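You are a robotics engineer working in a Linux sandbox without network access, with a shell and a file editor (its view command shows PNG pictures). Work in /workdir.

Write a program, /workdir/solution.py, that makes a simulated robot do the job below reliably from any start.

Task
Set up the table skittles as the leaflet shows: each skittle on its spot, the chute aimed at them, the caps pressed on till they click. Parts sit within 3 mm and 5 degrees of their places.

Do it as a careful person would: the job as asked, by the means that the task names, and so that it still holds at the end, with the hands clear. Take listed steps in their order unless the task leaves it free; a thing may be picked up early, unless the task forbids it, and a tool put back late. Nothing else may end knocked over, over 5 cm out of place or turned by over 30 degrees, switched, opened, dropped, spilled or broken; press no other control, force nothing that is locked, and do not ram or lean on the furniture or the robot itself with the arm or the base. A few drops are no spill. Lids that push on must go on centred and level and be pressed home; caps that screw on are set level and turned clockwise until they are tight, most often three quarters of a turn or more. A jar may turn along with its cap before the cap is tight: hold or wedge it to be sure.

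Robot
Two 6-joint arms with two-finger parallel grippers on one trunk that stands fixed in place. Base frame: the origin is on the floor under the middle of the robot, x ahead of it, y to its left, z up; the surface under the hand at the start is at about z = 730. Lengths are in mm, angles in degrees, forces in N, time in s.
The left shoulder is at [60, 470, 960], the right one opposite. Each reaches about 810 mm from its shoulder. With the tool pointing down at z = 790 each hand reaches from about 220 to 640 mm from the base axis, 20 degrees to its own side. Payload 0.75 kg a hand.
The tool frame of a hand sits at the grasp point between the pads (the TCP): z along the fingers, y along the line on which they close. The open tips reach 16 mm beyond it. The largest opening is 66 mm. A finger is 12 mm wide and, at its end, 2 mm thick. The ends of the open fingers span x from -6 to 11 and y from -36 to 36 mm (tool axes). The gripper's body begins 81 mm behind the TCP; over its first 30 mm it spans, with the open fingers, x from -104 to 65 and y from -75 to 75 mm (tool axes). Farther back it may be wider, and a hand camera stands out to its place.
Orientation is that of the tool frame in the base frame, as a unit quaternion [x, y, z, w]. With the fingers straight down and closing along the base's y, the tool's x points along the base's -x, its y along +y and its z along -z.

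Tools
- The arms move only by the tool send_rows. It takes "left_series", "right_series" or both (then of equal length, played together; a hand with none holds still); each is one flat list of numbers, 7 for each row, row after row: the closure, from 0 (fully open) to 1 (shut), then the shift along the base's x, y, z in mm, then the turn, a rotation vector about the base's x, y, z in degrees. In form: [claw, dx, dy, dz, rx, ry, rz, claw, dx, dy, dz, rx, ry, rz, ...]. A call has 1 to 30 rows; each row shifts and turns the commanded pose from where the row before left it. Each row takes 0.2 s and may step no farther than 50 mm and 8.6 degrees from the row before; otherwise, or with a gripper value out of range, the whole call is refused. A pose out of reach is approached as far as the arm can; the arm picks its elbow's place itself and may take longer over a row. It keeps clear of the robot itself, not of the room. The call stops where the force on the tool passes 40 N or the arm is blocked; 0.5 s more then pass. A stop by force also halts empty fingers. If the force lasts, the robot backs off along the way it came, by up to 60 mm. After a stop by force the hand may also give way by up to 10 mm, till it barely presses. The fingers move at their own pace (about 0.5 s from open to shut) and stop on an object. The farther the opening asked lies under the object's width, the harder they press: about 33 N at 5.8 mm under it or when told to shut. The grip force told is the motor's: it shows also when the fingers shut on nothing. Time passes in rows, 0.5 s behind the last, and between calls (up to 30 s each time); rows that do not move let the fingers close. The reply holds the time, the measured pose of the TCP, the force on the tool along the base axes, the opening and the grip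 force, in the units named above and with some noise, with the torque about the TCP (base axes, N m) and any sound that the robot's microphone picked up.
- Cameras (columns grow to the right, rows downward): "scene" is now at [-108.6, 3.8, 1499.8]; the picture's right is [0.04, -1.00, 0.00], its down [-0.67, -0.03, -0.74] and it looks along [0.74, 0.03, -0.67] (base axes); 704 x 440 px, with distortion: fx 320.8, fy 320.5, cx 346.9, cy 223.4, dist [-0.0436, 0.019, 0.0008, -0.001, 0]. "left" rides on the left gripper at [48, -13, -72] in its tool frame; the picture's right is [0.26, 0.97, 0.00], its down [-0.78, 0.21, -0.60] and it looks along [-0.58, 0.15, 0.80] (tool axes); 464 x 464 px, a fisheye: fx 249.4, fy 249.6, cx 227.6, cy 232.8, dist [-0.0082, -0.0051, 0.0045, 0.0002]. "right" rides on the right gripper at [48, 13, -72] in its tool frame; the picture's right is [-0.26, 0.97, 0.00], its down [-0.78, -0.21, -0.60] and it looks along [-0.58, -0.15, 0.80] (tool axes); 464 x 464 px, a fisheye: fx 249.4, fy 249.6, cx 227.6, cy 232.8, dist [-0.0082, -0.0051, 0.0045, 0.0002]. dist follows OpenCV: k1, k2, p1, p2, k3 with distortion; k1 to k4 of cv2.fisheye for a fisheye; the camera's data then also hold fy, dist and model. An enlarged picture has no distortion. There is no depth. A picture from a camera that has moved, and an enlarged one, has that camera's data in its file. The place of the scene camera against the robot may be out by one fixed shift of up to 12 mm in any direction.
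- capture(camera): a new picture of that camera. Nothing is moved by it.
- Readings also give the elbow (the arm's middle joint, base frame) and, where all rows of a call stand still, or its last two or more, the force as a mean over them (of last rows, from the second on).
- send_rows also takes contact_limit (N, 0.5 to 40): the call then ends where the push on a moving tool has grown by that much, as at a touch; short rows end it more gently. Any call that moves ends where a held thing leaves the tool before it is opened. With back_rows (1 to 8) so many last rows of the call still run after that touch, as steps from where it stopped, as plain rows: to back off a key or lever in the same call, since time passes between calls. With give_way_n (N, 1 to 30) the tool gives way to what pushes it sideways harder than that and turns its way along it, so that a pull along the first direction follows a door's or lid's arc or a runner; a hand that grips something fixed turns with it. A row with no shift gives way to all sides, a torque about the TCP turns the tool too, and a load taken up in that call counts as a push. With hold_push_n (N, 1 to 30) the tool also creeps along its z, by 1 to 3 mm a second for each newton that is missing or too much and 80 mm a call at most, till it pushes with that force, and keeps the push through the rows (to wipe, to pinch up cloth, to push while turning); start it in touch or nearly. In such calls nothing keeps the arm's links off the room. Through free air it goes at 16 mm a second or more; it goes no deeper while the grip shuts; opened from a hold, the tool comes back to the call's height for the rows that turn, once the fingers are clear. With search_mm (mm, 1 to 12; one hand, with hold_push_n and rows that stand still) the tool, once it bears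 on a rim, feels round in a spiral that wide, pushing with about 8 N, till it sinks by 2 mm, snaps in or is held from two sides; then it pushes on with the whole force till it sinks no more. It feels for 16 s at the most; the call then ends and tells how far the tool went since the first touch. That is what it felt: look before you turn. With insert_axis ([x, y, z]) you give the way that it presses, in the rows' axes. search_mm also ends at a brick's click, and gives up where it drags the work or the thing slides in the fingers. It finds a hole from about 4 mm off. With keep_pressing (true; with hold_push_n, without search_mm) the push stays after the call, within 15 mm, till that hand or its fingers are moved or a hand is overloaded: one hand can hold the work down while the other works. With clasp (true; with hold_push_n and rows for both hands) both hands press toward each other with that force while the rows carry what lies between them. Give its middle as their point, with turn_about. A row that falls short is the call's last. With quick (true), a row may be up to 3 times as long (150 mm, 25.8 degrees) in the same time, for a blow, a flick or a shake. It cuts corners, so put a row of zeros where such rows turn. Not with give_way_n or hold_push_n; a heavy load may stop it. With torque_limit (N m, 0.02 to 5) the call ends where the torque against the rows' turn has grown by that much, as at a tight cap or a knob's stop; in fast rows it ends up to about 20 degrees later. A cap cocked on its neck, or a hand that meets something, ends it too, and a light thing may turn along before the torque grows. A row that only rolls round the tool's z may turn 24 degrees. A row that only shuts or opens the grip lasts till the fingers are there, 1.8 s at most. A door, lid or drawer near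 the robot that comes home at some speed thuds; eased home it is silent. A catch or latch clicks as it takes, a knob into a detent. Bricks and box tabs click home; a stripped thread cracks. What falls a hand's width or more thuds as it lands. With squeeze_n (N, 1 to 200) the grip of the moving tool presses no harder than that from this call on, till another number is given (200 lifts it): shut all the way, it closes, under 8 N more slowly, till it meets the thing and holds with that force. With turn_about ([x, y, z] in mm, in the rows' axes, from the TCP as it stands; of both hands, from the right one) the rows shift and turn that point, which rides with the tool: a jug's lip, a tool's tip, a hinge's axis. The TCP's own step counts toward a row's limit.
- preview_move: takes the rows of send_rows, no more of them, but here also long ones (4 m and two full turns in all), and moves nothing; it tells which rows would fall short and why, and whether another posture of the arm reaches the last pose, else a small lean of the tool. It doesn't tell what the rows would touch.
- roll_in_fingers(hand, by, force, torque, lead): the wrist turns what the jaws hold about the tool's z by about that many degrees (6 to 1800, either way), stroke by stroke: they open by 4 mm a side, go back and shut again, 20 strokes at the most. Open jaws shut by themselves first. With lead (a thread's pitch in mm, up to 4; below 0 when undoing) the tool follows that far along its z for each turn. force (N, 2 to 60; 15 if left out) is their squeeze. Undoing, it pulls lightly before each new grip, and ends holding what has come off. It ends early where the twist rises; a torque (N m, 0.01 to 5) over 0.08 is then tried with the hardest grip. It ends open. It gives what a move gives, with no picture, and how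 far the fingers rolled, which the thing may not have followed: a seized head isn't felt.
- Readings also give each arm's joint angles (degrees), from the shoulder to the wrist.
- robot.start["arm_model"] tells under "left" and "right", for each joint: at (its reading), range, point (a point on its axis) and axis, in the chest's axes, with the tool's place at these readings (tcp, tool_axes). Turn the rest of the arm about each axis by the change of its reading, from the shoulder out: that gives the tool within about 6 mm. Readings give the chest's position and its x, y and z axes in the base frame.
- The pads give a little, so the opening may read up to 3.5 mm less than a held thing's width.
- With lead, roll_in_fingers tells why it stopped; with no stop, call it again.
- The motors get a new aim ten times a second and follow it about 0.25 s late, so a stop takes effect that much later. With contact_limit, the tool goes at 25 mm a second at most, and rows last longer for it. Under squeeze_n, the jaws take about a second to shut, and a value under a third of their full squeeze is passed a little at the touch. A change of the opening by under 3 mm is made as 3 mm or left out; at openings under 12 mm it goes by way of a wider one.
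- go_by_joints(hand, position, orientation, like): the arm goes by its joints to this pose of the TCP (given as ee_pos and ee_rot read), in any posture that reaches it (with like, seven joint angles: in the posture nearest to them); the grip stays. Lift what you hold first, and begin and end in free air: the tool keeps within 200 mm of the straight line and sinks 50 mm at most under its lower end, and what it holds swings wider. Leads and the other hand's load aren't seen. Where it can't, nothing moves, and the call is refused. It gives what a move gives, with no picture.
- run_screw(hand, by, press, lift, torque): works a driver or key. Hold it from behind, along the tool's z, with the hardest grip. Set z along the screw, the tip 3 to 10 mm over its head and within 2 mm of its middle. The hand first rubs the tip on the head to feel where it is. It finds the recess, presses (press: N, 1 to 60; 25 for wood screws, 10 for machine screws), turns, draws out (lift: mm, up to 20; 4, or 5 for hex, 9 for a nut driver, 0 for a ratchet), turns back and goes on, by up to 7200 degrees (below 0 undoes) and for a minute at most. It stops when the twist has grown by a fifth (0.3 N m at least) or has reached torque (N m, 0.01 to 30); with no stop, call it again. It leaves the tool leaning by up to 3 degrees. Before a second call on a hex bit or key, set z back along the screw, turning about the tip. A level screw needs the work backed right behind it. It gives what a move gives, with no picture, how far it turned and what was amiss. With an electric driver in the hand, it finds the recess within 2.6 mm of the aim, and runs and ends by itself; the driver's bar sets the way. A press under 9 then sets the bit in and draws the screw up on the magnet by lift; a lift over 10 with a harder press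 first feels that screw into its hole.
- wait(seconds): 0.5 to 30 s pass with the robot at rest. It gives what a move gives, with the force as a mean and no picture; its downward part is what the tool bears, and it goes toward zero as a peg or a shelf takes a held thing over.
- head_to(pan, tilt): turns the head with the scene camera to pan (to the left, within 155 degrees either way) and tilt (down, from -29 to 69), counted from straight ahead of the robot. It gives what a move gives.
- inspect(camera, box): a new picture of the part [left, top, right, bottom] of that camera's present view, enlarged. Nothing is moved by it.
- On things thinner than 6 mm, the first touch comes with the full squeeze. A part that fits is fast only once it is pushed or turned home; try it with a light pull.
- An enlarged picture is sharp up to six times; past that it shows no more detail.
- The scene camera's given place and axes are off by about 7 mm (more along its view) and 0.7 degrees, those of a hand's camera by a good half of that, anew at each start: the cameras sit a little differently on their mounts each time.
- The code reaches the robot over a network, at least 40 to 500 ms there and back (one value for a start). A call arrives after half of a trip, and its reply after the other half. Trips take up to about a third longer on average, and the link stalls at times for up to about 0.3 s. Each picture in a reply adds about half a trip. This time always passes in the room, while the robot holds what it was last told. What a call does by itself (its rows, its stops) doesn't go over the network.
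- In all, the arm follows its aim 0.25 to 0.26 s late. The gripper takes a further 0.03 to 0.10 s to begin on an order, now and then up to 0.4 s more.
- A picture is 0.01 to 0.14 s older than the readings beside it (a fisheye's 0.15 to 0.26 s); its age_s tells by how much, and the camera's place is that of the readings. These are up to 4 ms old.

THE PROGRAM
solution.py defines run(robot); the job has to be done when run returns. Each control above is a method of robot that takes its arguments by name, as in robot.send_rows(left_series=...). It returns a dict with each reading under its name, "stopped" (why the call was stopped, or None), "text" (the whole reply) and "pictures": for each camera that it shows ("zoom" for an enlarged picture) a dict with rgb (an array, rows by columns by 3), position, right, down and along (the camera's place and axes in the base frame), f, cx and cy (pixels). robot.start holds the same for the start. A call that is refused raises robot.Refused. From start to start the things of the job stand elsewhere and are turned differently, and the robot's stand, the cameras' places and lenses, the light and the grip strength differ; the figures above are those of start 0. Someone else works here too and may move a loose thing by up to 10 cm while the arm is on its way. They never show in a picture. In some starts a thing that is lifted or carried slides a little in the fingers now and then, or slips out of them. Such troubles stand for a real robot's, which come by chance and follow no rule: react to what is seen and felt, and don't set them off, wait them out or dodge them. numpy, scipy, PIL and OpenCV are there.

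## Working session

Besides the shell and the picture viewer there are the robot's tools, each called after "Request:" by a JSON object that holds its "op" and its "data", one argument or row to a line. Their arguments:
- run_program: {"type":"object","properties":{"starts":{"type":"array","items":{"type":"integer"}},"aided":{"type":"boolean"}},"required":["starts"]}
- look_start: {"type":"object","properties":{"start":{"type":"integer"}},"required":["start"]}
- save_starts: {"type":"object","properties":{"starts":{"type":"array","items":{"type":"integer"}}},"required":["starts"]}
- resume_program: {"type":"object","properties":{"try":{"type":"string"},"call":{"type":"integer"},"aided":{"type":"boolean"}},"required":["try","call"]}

Start 0 reads:
time_s: 0.0
left_ee_pos: [371.7, 191.8, 990.5]
left_ee_rot: [0.001, 1.0, 0.004, -0.004]
left_wrist_force: [-0.7, -0.2, -0.6]
left_wrist_torque: [-0.03, 0.0, -0.03]
left_opening: 66.0
left_gripper_force: 0.0
left_joint angles: [41.7, 12.8, 0.0, 86.7, 0.0, 81.3, 41.6]
left_elbow: [153.1, 387.3, 1238.9]
right_ee_pos: [400.7, -119.3, 966.5]
right_ee_rot: [-0.001, 1.0, -0.005, -0.005]
right_wrist_force: [0.6, -0.7, 0.5]
right_wrist_torque: [0.01, 0.03, 0.01]
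right_opening: 66.0
right_gripper_force: 0.0
right_joint angles: [45.8, 28.0, 0.0, 67.9, 0.0, 85.0, 45.7]
right_elbow: [194.9, -330.9, 1197.1]
chest position: [-0.0, 0.2, 960.0]
chest axes: [[1.0, 0.0, 0.0], [0.0, 1.0, 0.0], [0.0, 0.0, 1.0]]
head pan, tilt: [2.2, 42.1]
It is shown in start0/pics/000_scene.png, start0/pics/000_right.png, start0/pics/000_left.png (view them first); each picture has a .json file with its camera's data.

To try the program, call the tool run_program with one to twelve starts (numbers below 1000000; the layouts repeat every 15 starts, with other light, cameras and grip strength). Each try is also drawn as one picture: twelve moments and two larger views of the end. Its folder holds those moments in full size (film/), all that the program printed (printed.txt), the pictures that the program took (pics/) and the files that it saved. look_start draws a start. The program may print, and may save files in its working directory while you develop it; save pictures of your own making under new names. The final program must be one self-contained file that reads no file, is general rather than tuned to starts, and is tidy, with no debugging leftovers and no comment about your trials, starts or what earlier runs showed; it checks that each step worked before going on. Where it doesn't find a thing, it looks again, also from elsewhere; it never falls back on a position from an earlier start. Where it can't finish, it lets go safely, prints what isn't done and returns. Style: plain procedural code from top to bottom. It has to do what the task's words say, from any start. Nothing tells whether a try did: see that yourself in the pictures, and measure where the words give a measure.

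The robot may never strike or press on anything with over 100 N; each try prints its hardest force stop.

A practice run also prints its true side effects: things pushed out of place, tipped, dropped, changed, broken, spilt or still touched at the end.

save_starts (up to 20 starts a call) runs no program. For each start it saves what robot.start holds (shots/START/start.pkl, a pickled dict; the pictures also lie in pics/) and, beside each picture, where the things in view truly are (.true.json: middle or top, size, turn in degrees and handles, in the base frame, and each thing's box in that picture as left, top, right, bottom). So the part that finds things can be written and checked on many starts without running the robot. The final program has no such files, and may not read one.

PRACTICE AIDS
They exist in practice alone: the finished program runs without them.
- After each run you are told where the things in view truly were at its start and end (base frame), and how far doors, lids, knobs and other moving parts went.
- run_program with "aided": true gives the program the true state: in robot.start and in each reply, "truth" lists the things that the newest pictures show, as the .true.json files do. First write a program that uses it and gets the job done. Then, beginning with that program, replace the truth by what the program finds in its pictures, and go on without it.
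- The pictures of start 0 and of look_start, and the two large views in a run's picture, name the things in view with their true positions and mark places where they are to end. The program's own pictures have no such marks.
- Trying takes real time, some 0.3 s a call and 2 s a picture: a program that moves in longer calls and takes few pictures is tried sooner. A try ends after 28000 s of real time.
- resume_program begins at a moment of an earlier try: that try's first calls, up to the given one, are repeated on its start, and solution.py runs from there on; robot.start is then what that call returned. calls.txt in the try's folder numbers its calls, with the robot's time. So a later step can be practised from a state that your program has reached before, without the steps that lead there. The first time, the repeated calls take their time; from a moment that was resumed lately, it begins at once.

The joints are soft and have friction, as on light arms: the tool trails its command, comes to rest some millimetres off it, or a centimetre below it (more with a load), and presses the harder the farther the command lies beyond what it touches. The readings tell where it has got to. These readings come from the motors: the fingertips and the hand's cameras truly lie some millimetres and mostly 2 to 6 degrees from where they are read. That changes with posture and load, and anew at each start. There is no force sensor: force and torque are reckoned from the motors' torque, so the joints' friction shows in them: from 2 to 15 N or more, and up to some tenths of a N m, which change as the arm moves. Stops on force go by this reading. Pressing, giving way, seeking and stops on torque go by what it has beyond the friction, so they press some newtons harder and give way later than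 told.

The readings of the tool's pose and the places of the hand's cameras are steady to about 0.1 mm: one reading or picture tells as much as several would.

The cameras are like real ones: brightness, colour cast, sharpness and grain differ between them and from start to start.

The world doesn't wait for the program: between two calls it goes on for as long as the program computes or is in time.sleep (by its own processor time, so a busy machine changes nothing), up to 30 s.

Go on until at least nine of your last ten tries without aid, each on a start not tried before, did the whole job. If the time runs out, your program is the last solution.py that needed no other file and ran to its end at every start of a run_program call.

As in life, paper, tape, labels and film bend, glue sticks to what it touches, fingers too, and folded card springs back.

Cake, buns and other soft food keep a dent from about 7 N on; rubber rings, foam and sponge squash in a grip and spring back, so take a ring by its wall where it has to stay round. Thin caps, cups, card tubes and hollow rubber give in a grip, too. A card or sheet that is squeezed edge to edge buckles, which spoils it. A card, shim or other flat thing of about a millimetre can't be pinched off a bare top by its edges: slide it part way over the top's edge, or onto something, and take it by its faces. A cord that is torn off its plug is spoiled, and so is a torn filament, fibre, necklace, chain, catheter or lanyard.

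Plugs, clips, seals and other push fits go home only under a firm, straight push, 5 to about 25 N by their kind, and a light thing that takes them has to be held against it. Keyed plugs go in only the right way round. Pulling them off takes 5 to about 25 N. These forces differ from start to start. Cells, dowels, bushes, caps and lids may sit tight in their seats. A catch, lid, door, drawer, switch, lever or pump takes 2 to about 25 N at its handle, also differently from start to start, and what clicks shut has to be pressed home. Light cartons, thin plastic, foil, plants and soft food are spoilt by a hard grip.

```bash
cd /workdir; ls -laR . | head -50; cat start0/pics/*.json; nproc; free -g; python3 -V; pip list 2>/dev/null
```

```text
.:
total 16
drwxr-xr-x  4 agent agent 4096 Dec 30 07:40 .
drwxr-xr-x 22 root  root  4096 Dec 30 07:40 ..
drwxr-xr-x  2 agent agent 4096 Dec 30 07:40 pics
drwxr-xr-x  3 agent agent 4096 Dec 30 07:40 start0

./pics:
total 8
drwxr-xr-x 2 agent agent 4096 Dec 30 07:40 .
drwxr-xr-x 4 agent agent 4096 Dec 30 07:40 ..

./start0:
total 12
drwxr-xr-x 3 agent agent 4096 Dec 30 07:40 .
drwxr-xr-x 4 agent agent 4096 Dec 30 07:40 ..
drwxr-xr-x 2 agent agent 4096 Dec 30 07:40 pics

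./start0/pics:
total 1072
drwxr-xr-x 2 agent agent   4096 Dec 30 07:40 .
drwxr-xr-x 3 agent agent   4096 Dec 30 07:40 ..
-rw-r--r-- 1 agent agent    269 Jan  1  1970 000_left.json
-rw-r--r-- 1 agent agent 319280 Jan  1  1970 000_left.png
-rw-r--r-- 1 agent agent    275 Jan  1  1970 000_right.json
-rw-r--r-- 1 agent agent 292030 Jan  1  1970 000_right.png
-rw-r--r-- 1 agent agent    271 Jan  1  1970 000_scene.json
-rw-r--r-- 1 agent agent 462830 Jan  1  1970 000_scene.png
{"position": [324.8, 177.5, 1062.6], "right": [-0.2544, 0.967, 0.0108], "down": [0.7813, 0.199, 0.5916], "along": [0.57, 0.1589, -0.8062], "f": 249.4, "cx": 227.6, "cy": 232.8, "fy": 249.6, "dist": [-0.0082, -0.0051, 0.0045, 0.0002], "model": "fisheye", "age_s": 0.217}{"position": [353.1, -105.0, 1040.1], "right": [0.254, 0.9671, -0.0114], "down": [0.7817, -0.1983, 0.5913], "along": [0.5695, -0.1591, -0.8063], "f": 249.4, "cx": 227.6, "cy": 232.8, "fy": 249.6, "dist": [-0.0082, -0.0051, 0.0045, 0.0002], "model": "fisheye", "age_s": 0.158}{"position": [-108.6, 3.8, 1499.8], "right": [0.038, -0.9993, 0.0], "down": [-0.6698, -0.0255, -0.7421], "along": [0.7416, 0.0282, -0.6703], "f": 320.8, "cx": 346.9, "cy": 223.4, "fy": 320.5, "dist": [-0.0436, 0.019, 0.0008, -0.001, 0], "model": "radial", "age_s": 0.031}2
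               total        used        free      shared  buff/cache   available
Mem:               3           0           3           0           0           3
Swap:              0           0           0
Python 3.13.15
```

View /workdir/start0/pics/000_scene.png

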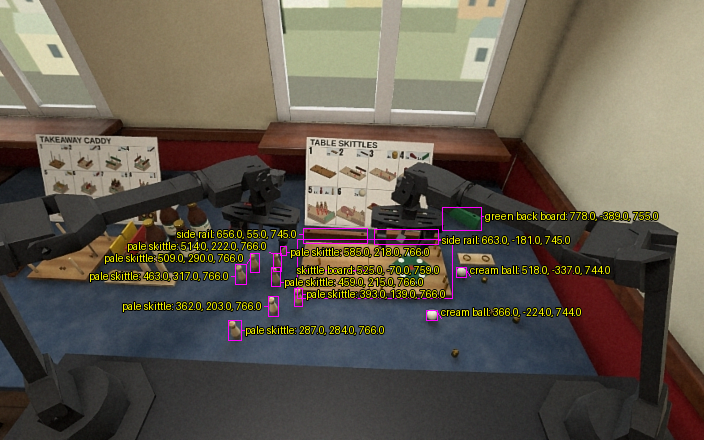

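View /workdir/start0/pics/000_right.png

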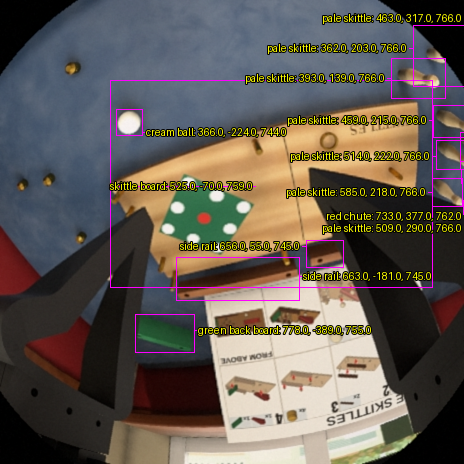

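View /workdir/start0/pics/000_left.png

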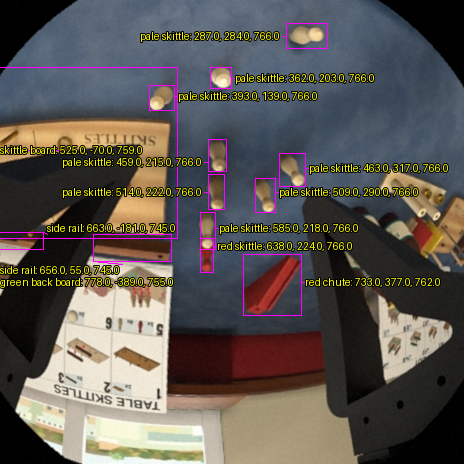

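Request:
{"op": "save_starts", "data": {
  "starts": [0,1,2,3,4,5,6,7,8,9,10,11,12,13,14]
}}

```text
shots/0: start.pkl, pics/000_scene.true.json, pics/000_right.true.json, pics/000_left.true.json
shots/1: start.pkl, pics/000_scene.true.json, pics/000_right.true.json, pics/000_left.true.json
shots/2: start.pkl, pics/000_scene.true.json, pics/000_right.true.json, pics/000_left.true.json
shots/3: start.pkl, pics/000_scene.true.json, pics/000_right.true.json, pics/000_left.true.json
shots/4: start.pkl, pics/000_scene.true.json, pics/000_right.true.json, pics/000_left.true.json
shots/5: start.pkl, pics/000_scene.true.json, pics/000_right.true.json, pics/000_left.true.json
shots/6: start.pkl, pics/000_scene.true.json, pics/000_right.true.json, pics/000_left.true.json
shots/7: start.pkl, pics/000_scene.true.json, pics/000_right.true.json, pics/000_left.true.json
shots/8: start.pkl, pics/000_scene.true.json, pics/000_right.true.json, pics/000_left.true.json
shots/9: start.pkl, pics/000_scene.true.json, pics/000_right.true.json, pics/000_left.true.json
shots/10: start.pkl, pics/000_scene.true.json, pics/000_right.true.json, pics/000_left.true.json
shots/11: start.pkl, pics/000_scene.true.json, pics/000_right.true.json, pics/000_left.true.json
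shots/12: start.pkl, pics/000_scene.true.json, pics/000_right.true.json, pics/000_left.true.json
shots/13: start.pkl, pics/000_scene.true.json, pics/000_right.true.json, pics/000_left.true.json
shots/14: start.pkl, pics/000_scene.true.json, pics/000_right.true.json, pics/000_left.true.json
```

```bash
cd /workdir; ls -R shots/0; for c in scene right left; do echo $c; cat shots/0/pics/000_$c.true.json; echo; done; python3 -c "
import pickle
d=pickle.load(open('shots/0/start.pkl','rb'))
for k,v in d.items():
    if k=='pictures':
        for c,p in v.items(): print(c,{a:(b if a!='rgb' else b.shape) for a,b in p.items()})
    else: print(k,repr(v))
"; python3 -c "
import cv2,scipy,numpy,PIL; print(cv2.__version__,scipy.__version__,numpy.__version__,PIL.__version__)
import matplotlib"
```

```text
shots/0:
pics
start.pkl

shots/0/pics:
000_left.json
000_left.png
000_left.true.json
000_right.json
000_right.png
000_right.true.json
000_scene.json
000_scene.png
000_scene.true.json
scene
{"time_s": 0.0, "things": [{"name": "skittle board", "centre": [525.0, -70.0, 759.0], "size": [440.0, 190.0, 58.0], "yaw": -90.0, "tilt": 0, "foot_top_z": [730.0, 788.0], "box": [297, 239, 452, 298]}, {"name": "side rail", "centre": [656.0, 55.0, 745.0], "size": [212.0, 18.0, 30.0], "yaw": -92.0, "tilt": 0, "foot_top_z": [730.0, 760.0], "box": [303, 228, 367, 243]}, {"name": "side rail", "centre": [663.0, -181.0, 745.0], "size": [212.0, 18.0, 30.0], "yaw": -92.0, "tilt": 0, "foot_top_z": [730.0, 760.0], "box": [374, 229, 438, 244]}, {"name": "green back board", "centre": [778.0, -389.0, 755.0], "size": [146.0, 18.0, 50.0], "yaw": 44.0, "tilt": 0, "foot_top_z": [730.0, 780.0], "box": [442, 207, 481, 230]}, {"name": "red chute", "centre": [733.0, 377.0, 762.0], "size": [141.0, 38.0, 64.0], "yaw":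 153.0, "tilt": 0, "foot_top_z": [730.0, 794.0]}, {"name": "pale skittle", "centre": [514.0, 222.0, 766.0], "size": [22.0, 22.0, 72.0], "yaw": 55.0, "tilt": 0, "foot_top_z": [730.0, 802.0], "box": [273, 253, 281, 271]}, {"name": "pale skittle", "centre": [459.0, 215.0, 766.0], "size": [22.0, 22.0, 72.0], "yaw": 146.0, "tilt": 0, "foot_top_z": [730.0, 802.0], "box": [271, 267, 280, 286]}, {"name": "pale skittle", "centre": [463.0, 317.0, 766.0], "size": [22.0, 22.0, 72.0], "yaw": 124.0, "tilt": 0, "foot_top_z": [730.0, 802.0], "box": [235, 264, 246, 284]}, {"name": "pale skittle", "centre": [585.0, 218.0, 766.0], "size": [22.0, 22.0, 72.0], "yaw": -116.0, "tilt": 0, "foot_top_z": [730.0, 802.0], "box": [280, 246, 286, 255]}, {"name": "red skittle", "centre": [638.0, 224.0, 766.0], "size": [22.0, 22.0, 72.0], "yaw": -178.0, "tilt": 0, "foot_top_z": [730.0, 802.0]}, {"name": "pale skittle", "centre": [509.0, 290.0, 766.0], "size": [22.0, 22.0, 72.0], "yaw": -72.0, "tilt": 0, "foot_top_z": [730.0, 802.0], "box": [250, 253, 259, 272]}, {"name": "pale skittle", "centre": [362.0, 203.0, 766.0], "size": [22.0, 22.0, 72.0], "yaw": 10.0, "tilt": 0, "foot_top_z": [730.0, 802.0], "box": [268, 296, 278, 316]}, {"name": "pale skittle", "centre": [393.0, 139.0, 766.0], "size": [22.0, 22.0, 72.0], "yaw": -105.0, "tilt": 0, "foot_top_z": [730.0, 802.0], "box": [294, 288, 302, 306]}, {"name": "pale skittle", "centre": [287.0, 284.0, 766.0], "size": [22.0, 22.0, 72.0], "yaw": -173.0, "tilt": 0, "foot_top_z": [730.0, 802.0], "box": [228, 320, 241, 340]}, {"name": "cream ball", "centre": [518.0, -337.0, 744.0], "size": [28.0, 28.0, 28.0], "yaw": -151.0, "tilt": 0, "foot_top_z": [730.0, 758.0], "box": [456, 267, 466, 277]}, {"name": "cream ball", "centre": [366.0, -224.0, 744.0], "size": [28.0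, 28.0, 28.0], "yaw": -175.0, "tilt": 0, "foot_top_z": [730.0, 758.0], "box": [426, 310, 437, 320]}]}
right
{"time_s": 0.0, "things": [{"name": "skittle board", "centre": [525.0, -70.0, 759.0], "size": [440.0, 190.0, 58.0], "yaw": -90.0, "tilt": 0, "foot_top_z": [730.0, 788.0], "box": [110, 80, 432, 287]}, {"name": "side rail", "centre": [656.0, 55.0, 745.0], "size": [212.0, 18.0, 30.0], "yaw": -92.0, "tilt": 0, "foot_top_z": [730.0, 760.0], "box": [306, 240, 343, 267]}, {"name": "side rail", "centre": [663.0, -181.0, 745.0], "size": [212.0, 18.0, 30.0], "yaw": -92.0, "tilt": 0, "foot_top_z": [730.0, 760.0], "box": [176, 257, 299, 300]}, {"name": "green back board", "centre": [778.0, -389.0, 755.0], "size": [146.0, 18.0, 50.0], "yaw": 44.0, "tilt": 0, "foot_top_z": [730.0, 780.0], "box": [135, 314, 194, 352]}, {"name": "red chute", "centre": [733.0, 377.0, 762.0], "size": [141.0, 38.0, 64.0], "yaw": 153.0, "tilt": 0, "foot_top_z": [730.0, 794.0], "box": [477, 199, 484, 205]}, {"name": "pale skittle", "centre": [514.0, 222.0, 766.0], "size": [22.0, 22.0, 72.0], "yaw": 55.0, "tilt": 0, "foot_top_z": [730.0, 802.0], "box": [436, 140, 472, 169]}, {"name": "pale skittle", "centre": [459.0, 215.0, 766.0], "size": [22.0, 22.0, 72.0], "yaw": 146.0, "tilt": 0, "foot_top_z": [730.0, 802.0], "box": [433, 105, 475, 137]}, {"name": "pale skittle", "centre": [463.0, 317.0, 766.0], "size": [22.0, 22.0, 72.0], "yaw": 124.0, "tilt": 0, "foot_top_z": [730.0, 802.0], "box": [468, 103, 496, 131]}, {"name": "pale skittle", "centre": [585.0, 218.0, 766.0], "size": [22.0, 22.0, 72.0], "yaw": -116.0, "tilt": 0, "foot_top_z": [730.0, 802.0], "box": [432, 178, 462, 206]}, {"name": "red skittle", "centre": [638.0, 224.0, 766.0], "size": [22.0, 22.0, 72.0], "yaw": -178.0, "tilt": 0, "foot_top_z": [730.0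, 802.0]}, {"name": "pale skittle", "centre": [509.0, 290.0, 766.0], "size": [22.0, 22.0, 72.0], "yaw": -72.0, "tilt": 0, "foot_top_z": [730.0, 802.0], "box": [460, 132, 495, 161]}, {"name": "pale skittle", "centre": [362.0, 203.0, 766.0], "size": [22.0, 22.0, 72.0], "yaw": 10.0, "tilt": 0, "foot_top_z": [730.0, 802.0], "box": [413, 25, 479, 86]}, {"name": "pale skittle", "centre": [393.0, 139.0, 766.0], "size": [22.0, 22.0, 72.0], "yaw": -105.0, "tilt": 0, "foot_top_z": [730.0, 802.0], "box": [391, 58, 445, 98]}, {"name": "pale skittle", "centre": [287.0, 284.0, 766.0], "size": [22.0, 22.0, 72.0], "yaw": -173.0, "tilt": 0, "foot_top_z": [730.0, 802.0]}, {"name": "cream ball", "centre": [518.0, -337.0, 744.0], "size": [28.0, 28.0, 28.0], "yaw": -151.0, "tilt": 0, "foot_top_z": [730.0, 758.0]}, {"name": "cream ball", "centre": [366.0, -224.0, 744.0], "size": [28.0, 28.0, 28.0], "yaw": -175.0, "tilt": 0, "foot_top_z": [730.0, 758.0], "box": [116, 109, 142, 135]}]}
left
{"time_s": 0.0, "things": [{"name": "skittle board", "centre": [525.0, -70.0, 759.0], "size": [440.0, 190.0, 58.0], "yaw": -90.0, "tilt": 0, "foot_top_z": [730.0, 788.0], "box": [-53, 67, 177, 238]}, {"name": "side rail", "centre": [656.0, 55.0, 745.0], "size": [212.0, 18.0, 30.0], "yaw": -92.0, "tilt": 0, "foot_top_z": [730.0, 760.0], "box": [93, 234, 171, 261]}, {"name": "side rail", "centre": [663.0, -181.0, 745.0], "size": [212.0, 18.0, 30.0], "yaw": -92.0, "tilt": 0, "foot_top_z": [730.0, 760.0], "box": [-20, 232, 43, 249]}, {"name": "green back board", "centre": [778.0, -389.0, 755.0], "size": [146.0, 18.0, 50.0], "yaw": 44.0, "tilt": 0, "foot_top_z": [730.0, 780.0], "box": [-48, 240, -3, 289]}, {"name": "red chute", "centre": [733.0, 377.0, 762.0], "size": [141.0, 38.0, 64.0], "yaw": 153.0, "tilt": 0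, "foot_top_z": [730.0, 794.0], "box": [243, 254, 301, 315]}, {"name": "pale skittle", "centre": [514.0, 222.0, 766.0], "size": [22.0, 22.0, 72.0], "yaw": 55.0, "tilt": 0, "foot_top_z": [730.0, 802.0], "box": [208, 174, 224, 209]}, {"name": "pale skittle", "centre": [459.0, 215.0, 766.0], "size": [22.0, 22.0, 72.0], "yaw": 146.0, "tilt": 0, "foot_top_z": [730.0, 802.0], "box": [208, 139, 226, 171]}, {"name": "pale skittle", "centre": [463.0, 317.0, 766.0], "size": [22.0, 22.0, 72.0], "yaw": 124.0, "tilt": 0, "foot_top_z": [730.0, 802.0], "box": [279, 153, 305, 186]}, {"name": "pale skittle", "centre": [585.0, 218.0, 766.0], "size": [22.0, 22.0, 72.0], "yaw": -116.0, "tilt": 0, "foot_top_z": [730.0, 802.0], "box": [200, 212, 215, 249]}, {"name": "red skittle", "centre": [638.0, 224.0, 766.0], "size": [22.0, 22.0, 72.0], "yaw": -178.0, "tilt": 0, "foot_top_z": [730.0, 802.0], "box": [200, 238, 213, 272]}, {"name": "pale skittle", "centre": [509.0, 290.0, 766.0], "size": [22.0, 22.0, 72.0], "yaw": -72.0, "tilt": 0, "foot_top_z": [730.0, 802.0], "box": [255, 178, 275, 212]}, {"name": "pale skittle", "centre": [362.0, 203.0, 766.0], "size": [22.0, 22.0, 72.0], "yaw": 10.0, "tilt": 0, "foot_top_z": [730.0, 802.0], "box": [210, 67, 231, 88]}, {"name": "pale skittle", "centre": [393.0, 139.0, 766.0], "size": [22.0, 22.0, 72.0], "yaw": -105.0, "tilt": 0, "foot_top_z": [730.0, 802.0], "box": [149, 85, 174, 110]}, {"name": "pale skittle", "centre": [287.0, 284.0, 766.0], "size": [22.0, 22.0, 72.0], "yaw": -173.0, "tilt": 0, "foot_top_z": [730.0, 802.0], "box": [286, 23, 327, 48]}, {"name": "cream ball", "centre": [518.0, -337.0, 744.0], "size": [28.0, 28.0, 28.0], "yaw": -151.0, "tilt": 0, "foot_top_z": [730.0, 758.0]}, {"name": "cream ball", "centre": [366.0, -224.0, 744.0], "size":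 [28.0, 28.0, 28.0], "yaw": -175.0, "tilt": 0, "foot_top_z": [730.0, 758.0]}]}
stopped None
text 'time_s: 0.0\nleft_ee_pos: [371.7, 191.8, 990.5]\nleft_ee_rot: [0.001, 1.0, 0.004, -0.004]\nleft_wrist_force: [-0.7, -0.2, -0.6]\nleft_wrist_torque: [-0.03, 0.0, -0.03]\nleft_opening: 66.0\nleft_gripper_force: 0.0\nleft_joint angles: [41.7, 12.8, 0.0, 86.7, 0.0, 81.3, 41.6]\nleft_elbow: [153.1, 387.3, 1238.9]\nright_ee_pos: [400.7, -119.3, 966.5]\nright_ee_rot: [-0.001, 1.0, -0.005, -0.005]\nright_wrist_force: [0.6, -0.7, 0.5]\nright_wrist_torque: [0.01, 0.03, 0.01]\nright_opening: 66.0\nright_gripper_force: 0.0\nright_joint angles: [45.8, 28.0, 0.0, 67.9, 0.0, 85.0, 45.7]\nright_elbow: [194.9, -330.9, 1197.1]\nchest position: [-0.0, 0.2, 960.0]\nchest axes: [[1.0, 0.0, 0.0], [0.0, 1.0, 0.0], [0.0, 0.0, 1.0]]\nhead pan, tilt: [2.2, 42.1]'
time_s 0.0
left_ee_pos [371.7, 191.8, 990.5]
left_ee_rot [0.001, 1.0, 0.004, -0.004]
left_wrist_force [-0.7, -0.2, -0.6]
left_wrist_torque [-0.03, 0.0, -0.03]
left_opening 66.0
left_gripper_force 0.0
left_joint angles [41.7, 12.8, 0.0, 86.7, 0.0, 81.3, 41.6]
left_elbow [153.1, 387.3, 1238.9]
right_ee_pos [400.7, -119.3, 966.5]
right_ee_rot [-0.001, 1.0, -0.005, -0.005]
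right_wrist_force [0.6, -0.7, 0.5]
right_wrist_torque [0.01, 0.03, 0.01]
right_opening 66.0
right_gripper_force 0.0
right_joint angles [45.8, 28.0, 0.0, 67.9, 0.0, 85.0, 45.7]
right_elbow [194.9, -330.9, 1197.1]
chest position [-0.0, 0.2, 960.0]
chest axes [[1.0, 0.0, 0.0], [0.0, 1.0, 0.0], [0.0, 0.0, 1.0]]
head pan, tilt [2.2, 42.1]
scene {'position': array([-108.6,    3.8, 1499.8]), 'right': array([ 0.038 , -0.9993,  0.    ]), 'down': array([-0.6698, -0.0255, -0.7421]), 'along': array([ 0.7416,  0.0282, -0.6703]), 'f': 320.8, 'cx': 346.9, 'cy': 223.4, 'fy': 320.5, 'dist': array([-0.0436,  0.019 ,  0.0008, -0.001 ,  0.    ]), 'model': 'radial', 'age_s': 0.031, 'rgb': (440, 704, 3)}
right {'position': array([ 353.1, -105. , 1040.1]), 'right': array([ 0.254 ,  0.9671, -0.0114]), 'down': array([ 0.7817, -0.1983,  0.5913]), 'along': array([ 0.5695, -0.1591, -0.8063]), 'f': 249.4, 'cx': 227.6, 'cy': 232.8, 'fy': 249.6, 'dist': array([-0.0082, -0.0051,  0.0045,  0.0002]), 'model': 'fisheye', 'age_s': 0.158, 'rgb': (464, 464, 3)}
left {'position': array([ 324.8,  177.5, 1062.6]), 'right': array([-0.2544,  0.967 ,  0.0108]), 'down': array([0.7813, 0.199 , 0.5916]), 'along': array([ 0.57  ,  0.1589, -0.8062]), 'f': 249.4, 'cx': 227.6, 'cy': 232.8, 'fy': 249.6, 'dist': array([-0.0082, -0.0051,  0.0045,  0.0002]), 'model': 'fisheye', 'age_s': 0.217, 'rgb': (464, 464, 3)}
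arm_model {'left': {'at': [41.74, 12.77, 0.0, 86.66, 0.01, 81.32, 41.59], 'range': [[-175.0, 175.0], [-104.0, 70.0], [0.0, 0.0], [2.0, 178.0], [-175.0, 175.0], [-105.0, 126.0], [-175.0, 175.0]], 'point': [[60.0, 470.0, -48.0], [60.0, 470.0, 0.0], [60.0, 470.0, 0.0], [152.8, 387.2, 279.4], [300.0, 255.8, 246.7], [373.6, 190.2, 230.3], [372.6, 191.0, 125.6]], 'axis': [[0.0, 0.0, -1.0], [0.6658, 0.7461, 0.0], [0.0, 0.0, 0.0], [0.6658, 0.7461, 0.0], [-0.7361, 0.6568, 0.1637], [0.6658, 0.7462, -0.0002], [0.0099, -0.0085, 0.9999]], 'slides': [False, False, False, False, False, False, False], 'tcp': [371.7, 191.9, 30.6], 'tool_axes': [[-1.0, 0.0018, 0.0091], [0.0018, 1.0, 0.0085], [-0.0091, 0.0085, -0.9999]]}, 'right': {'at': [45.85, 27.99, 0.0, 67.9, 0.02, 84.96, 45.71], 'range': [[-175.0, 175.0], [-104.0, 70.0], [0.0, 0.0], [2.0, 178.0], [-175.0, 175.0], [-105.0, 126.0], [-175.0, 175.0]], 'point': [[60.0, -470.0, -48.1], [60.0, -470.0, 0.0], [60.0, -470.0, 0.0], [194.7, -331.3, 237.0], [333.3, -188.5, 216.5], [402.6, -117.1, 206.2], [401.5, -118.2, 101.5]], 'axis': [[0.0, 0.0, 1.0], [-0.7175, 0.6966, 0.0], [0.0, 0.0, 0.0], [-0.7175, 0.6966, 0.0], [0.6929, 0.7137, -0.1025], [-0.7175, 0.6966, 0.0004], [-0.0105, -0.0102, -0.9999]], 'slides': [False, False, False, False, False, False, False], 'tcp': [400.5, -119.2, 6.5], 'tool_axes': [[-1.0, -0.0016, 0.0097], [-0.0017, 0.9999, -0.0102], [-0.0097, -0.0102, -0.9999]]}}
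4.12.0 1.16.1 2.3.5 12.3.0Traceback (most recent call last):
  File "<string>", line 3, in <module>
    import matplotlib
ModuleNotFoundError: No module named 'matplotlib'
```

Request:
{"op": "look_start", "data": {
  "start": 1
}}

```text
time_s: 0.0
left_ee_pos: [342.4, 240.5, 1045.0]
left_ee_rot: [0.001, 1.0, 0.004, -0.004]
left_wrist_force: [0.8, 0.2, -0.7]
left_wrist_torque: [0.0, 0.01, 0.0]
left_opening: 66.0
left_gripper_force: 0.0
left_joint angles: [39.1, 1.4, 0.0, 91.3, 0.0, 88.1, 39.0]
left_elbow: [112.1, 428.1, 1259.1]
right_ee_pos: [346.0, -71.1, 978.2]
right_ee_rot: [-0.001, 1.0, -0.004, -0.004]
right_wrist_force: [0.0, 0.0, 0.1]
right_wrist_torque: [-0.01, -0.01, 0.0]
right_opening: 66.0
right_gripper_force: 0.1
right_joint angles: [54.3, 28.2, 0.0, 65.3, 0.2, 87.3, 54.1]
right_elbow: [173.1, -312.0, 1196.0]
chest position: [0.1, 0.1, 959.8]
chest axes: [[1.0, 0.0, 0.0], [0.0, 1.0, 0.0], [0.0, 0.0, 1.0]]
head pan, tilt: [-17.6, 57.9]
pictures: runs/002_start1/pics/000_scene.png, runs/002_start1/pics/000_right.png, runs/002_start1/pics/000_left.png
```

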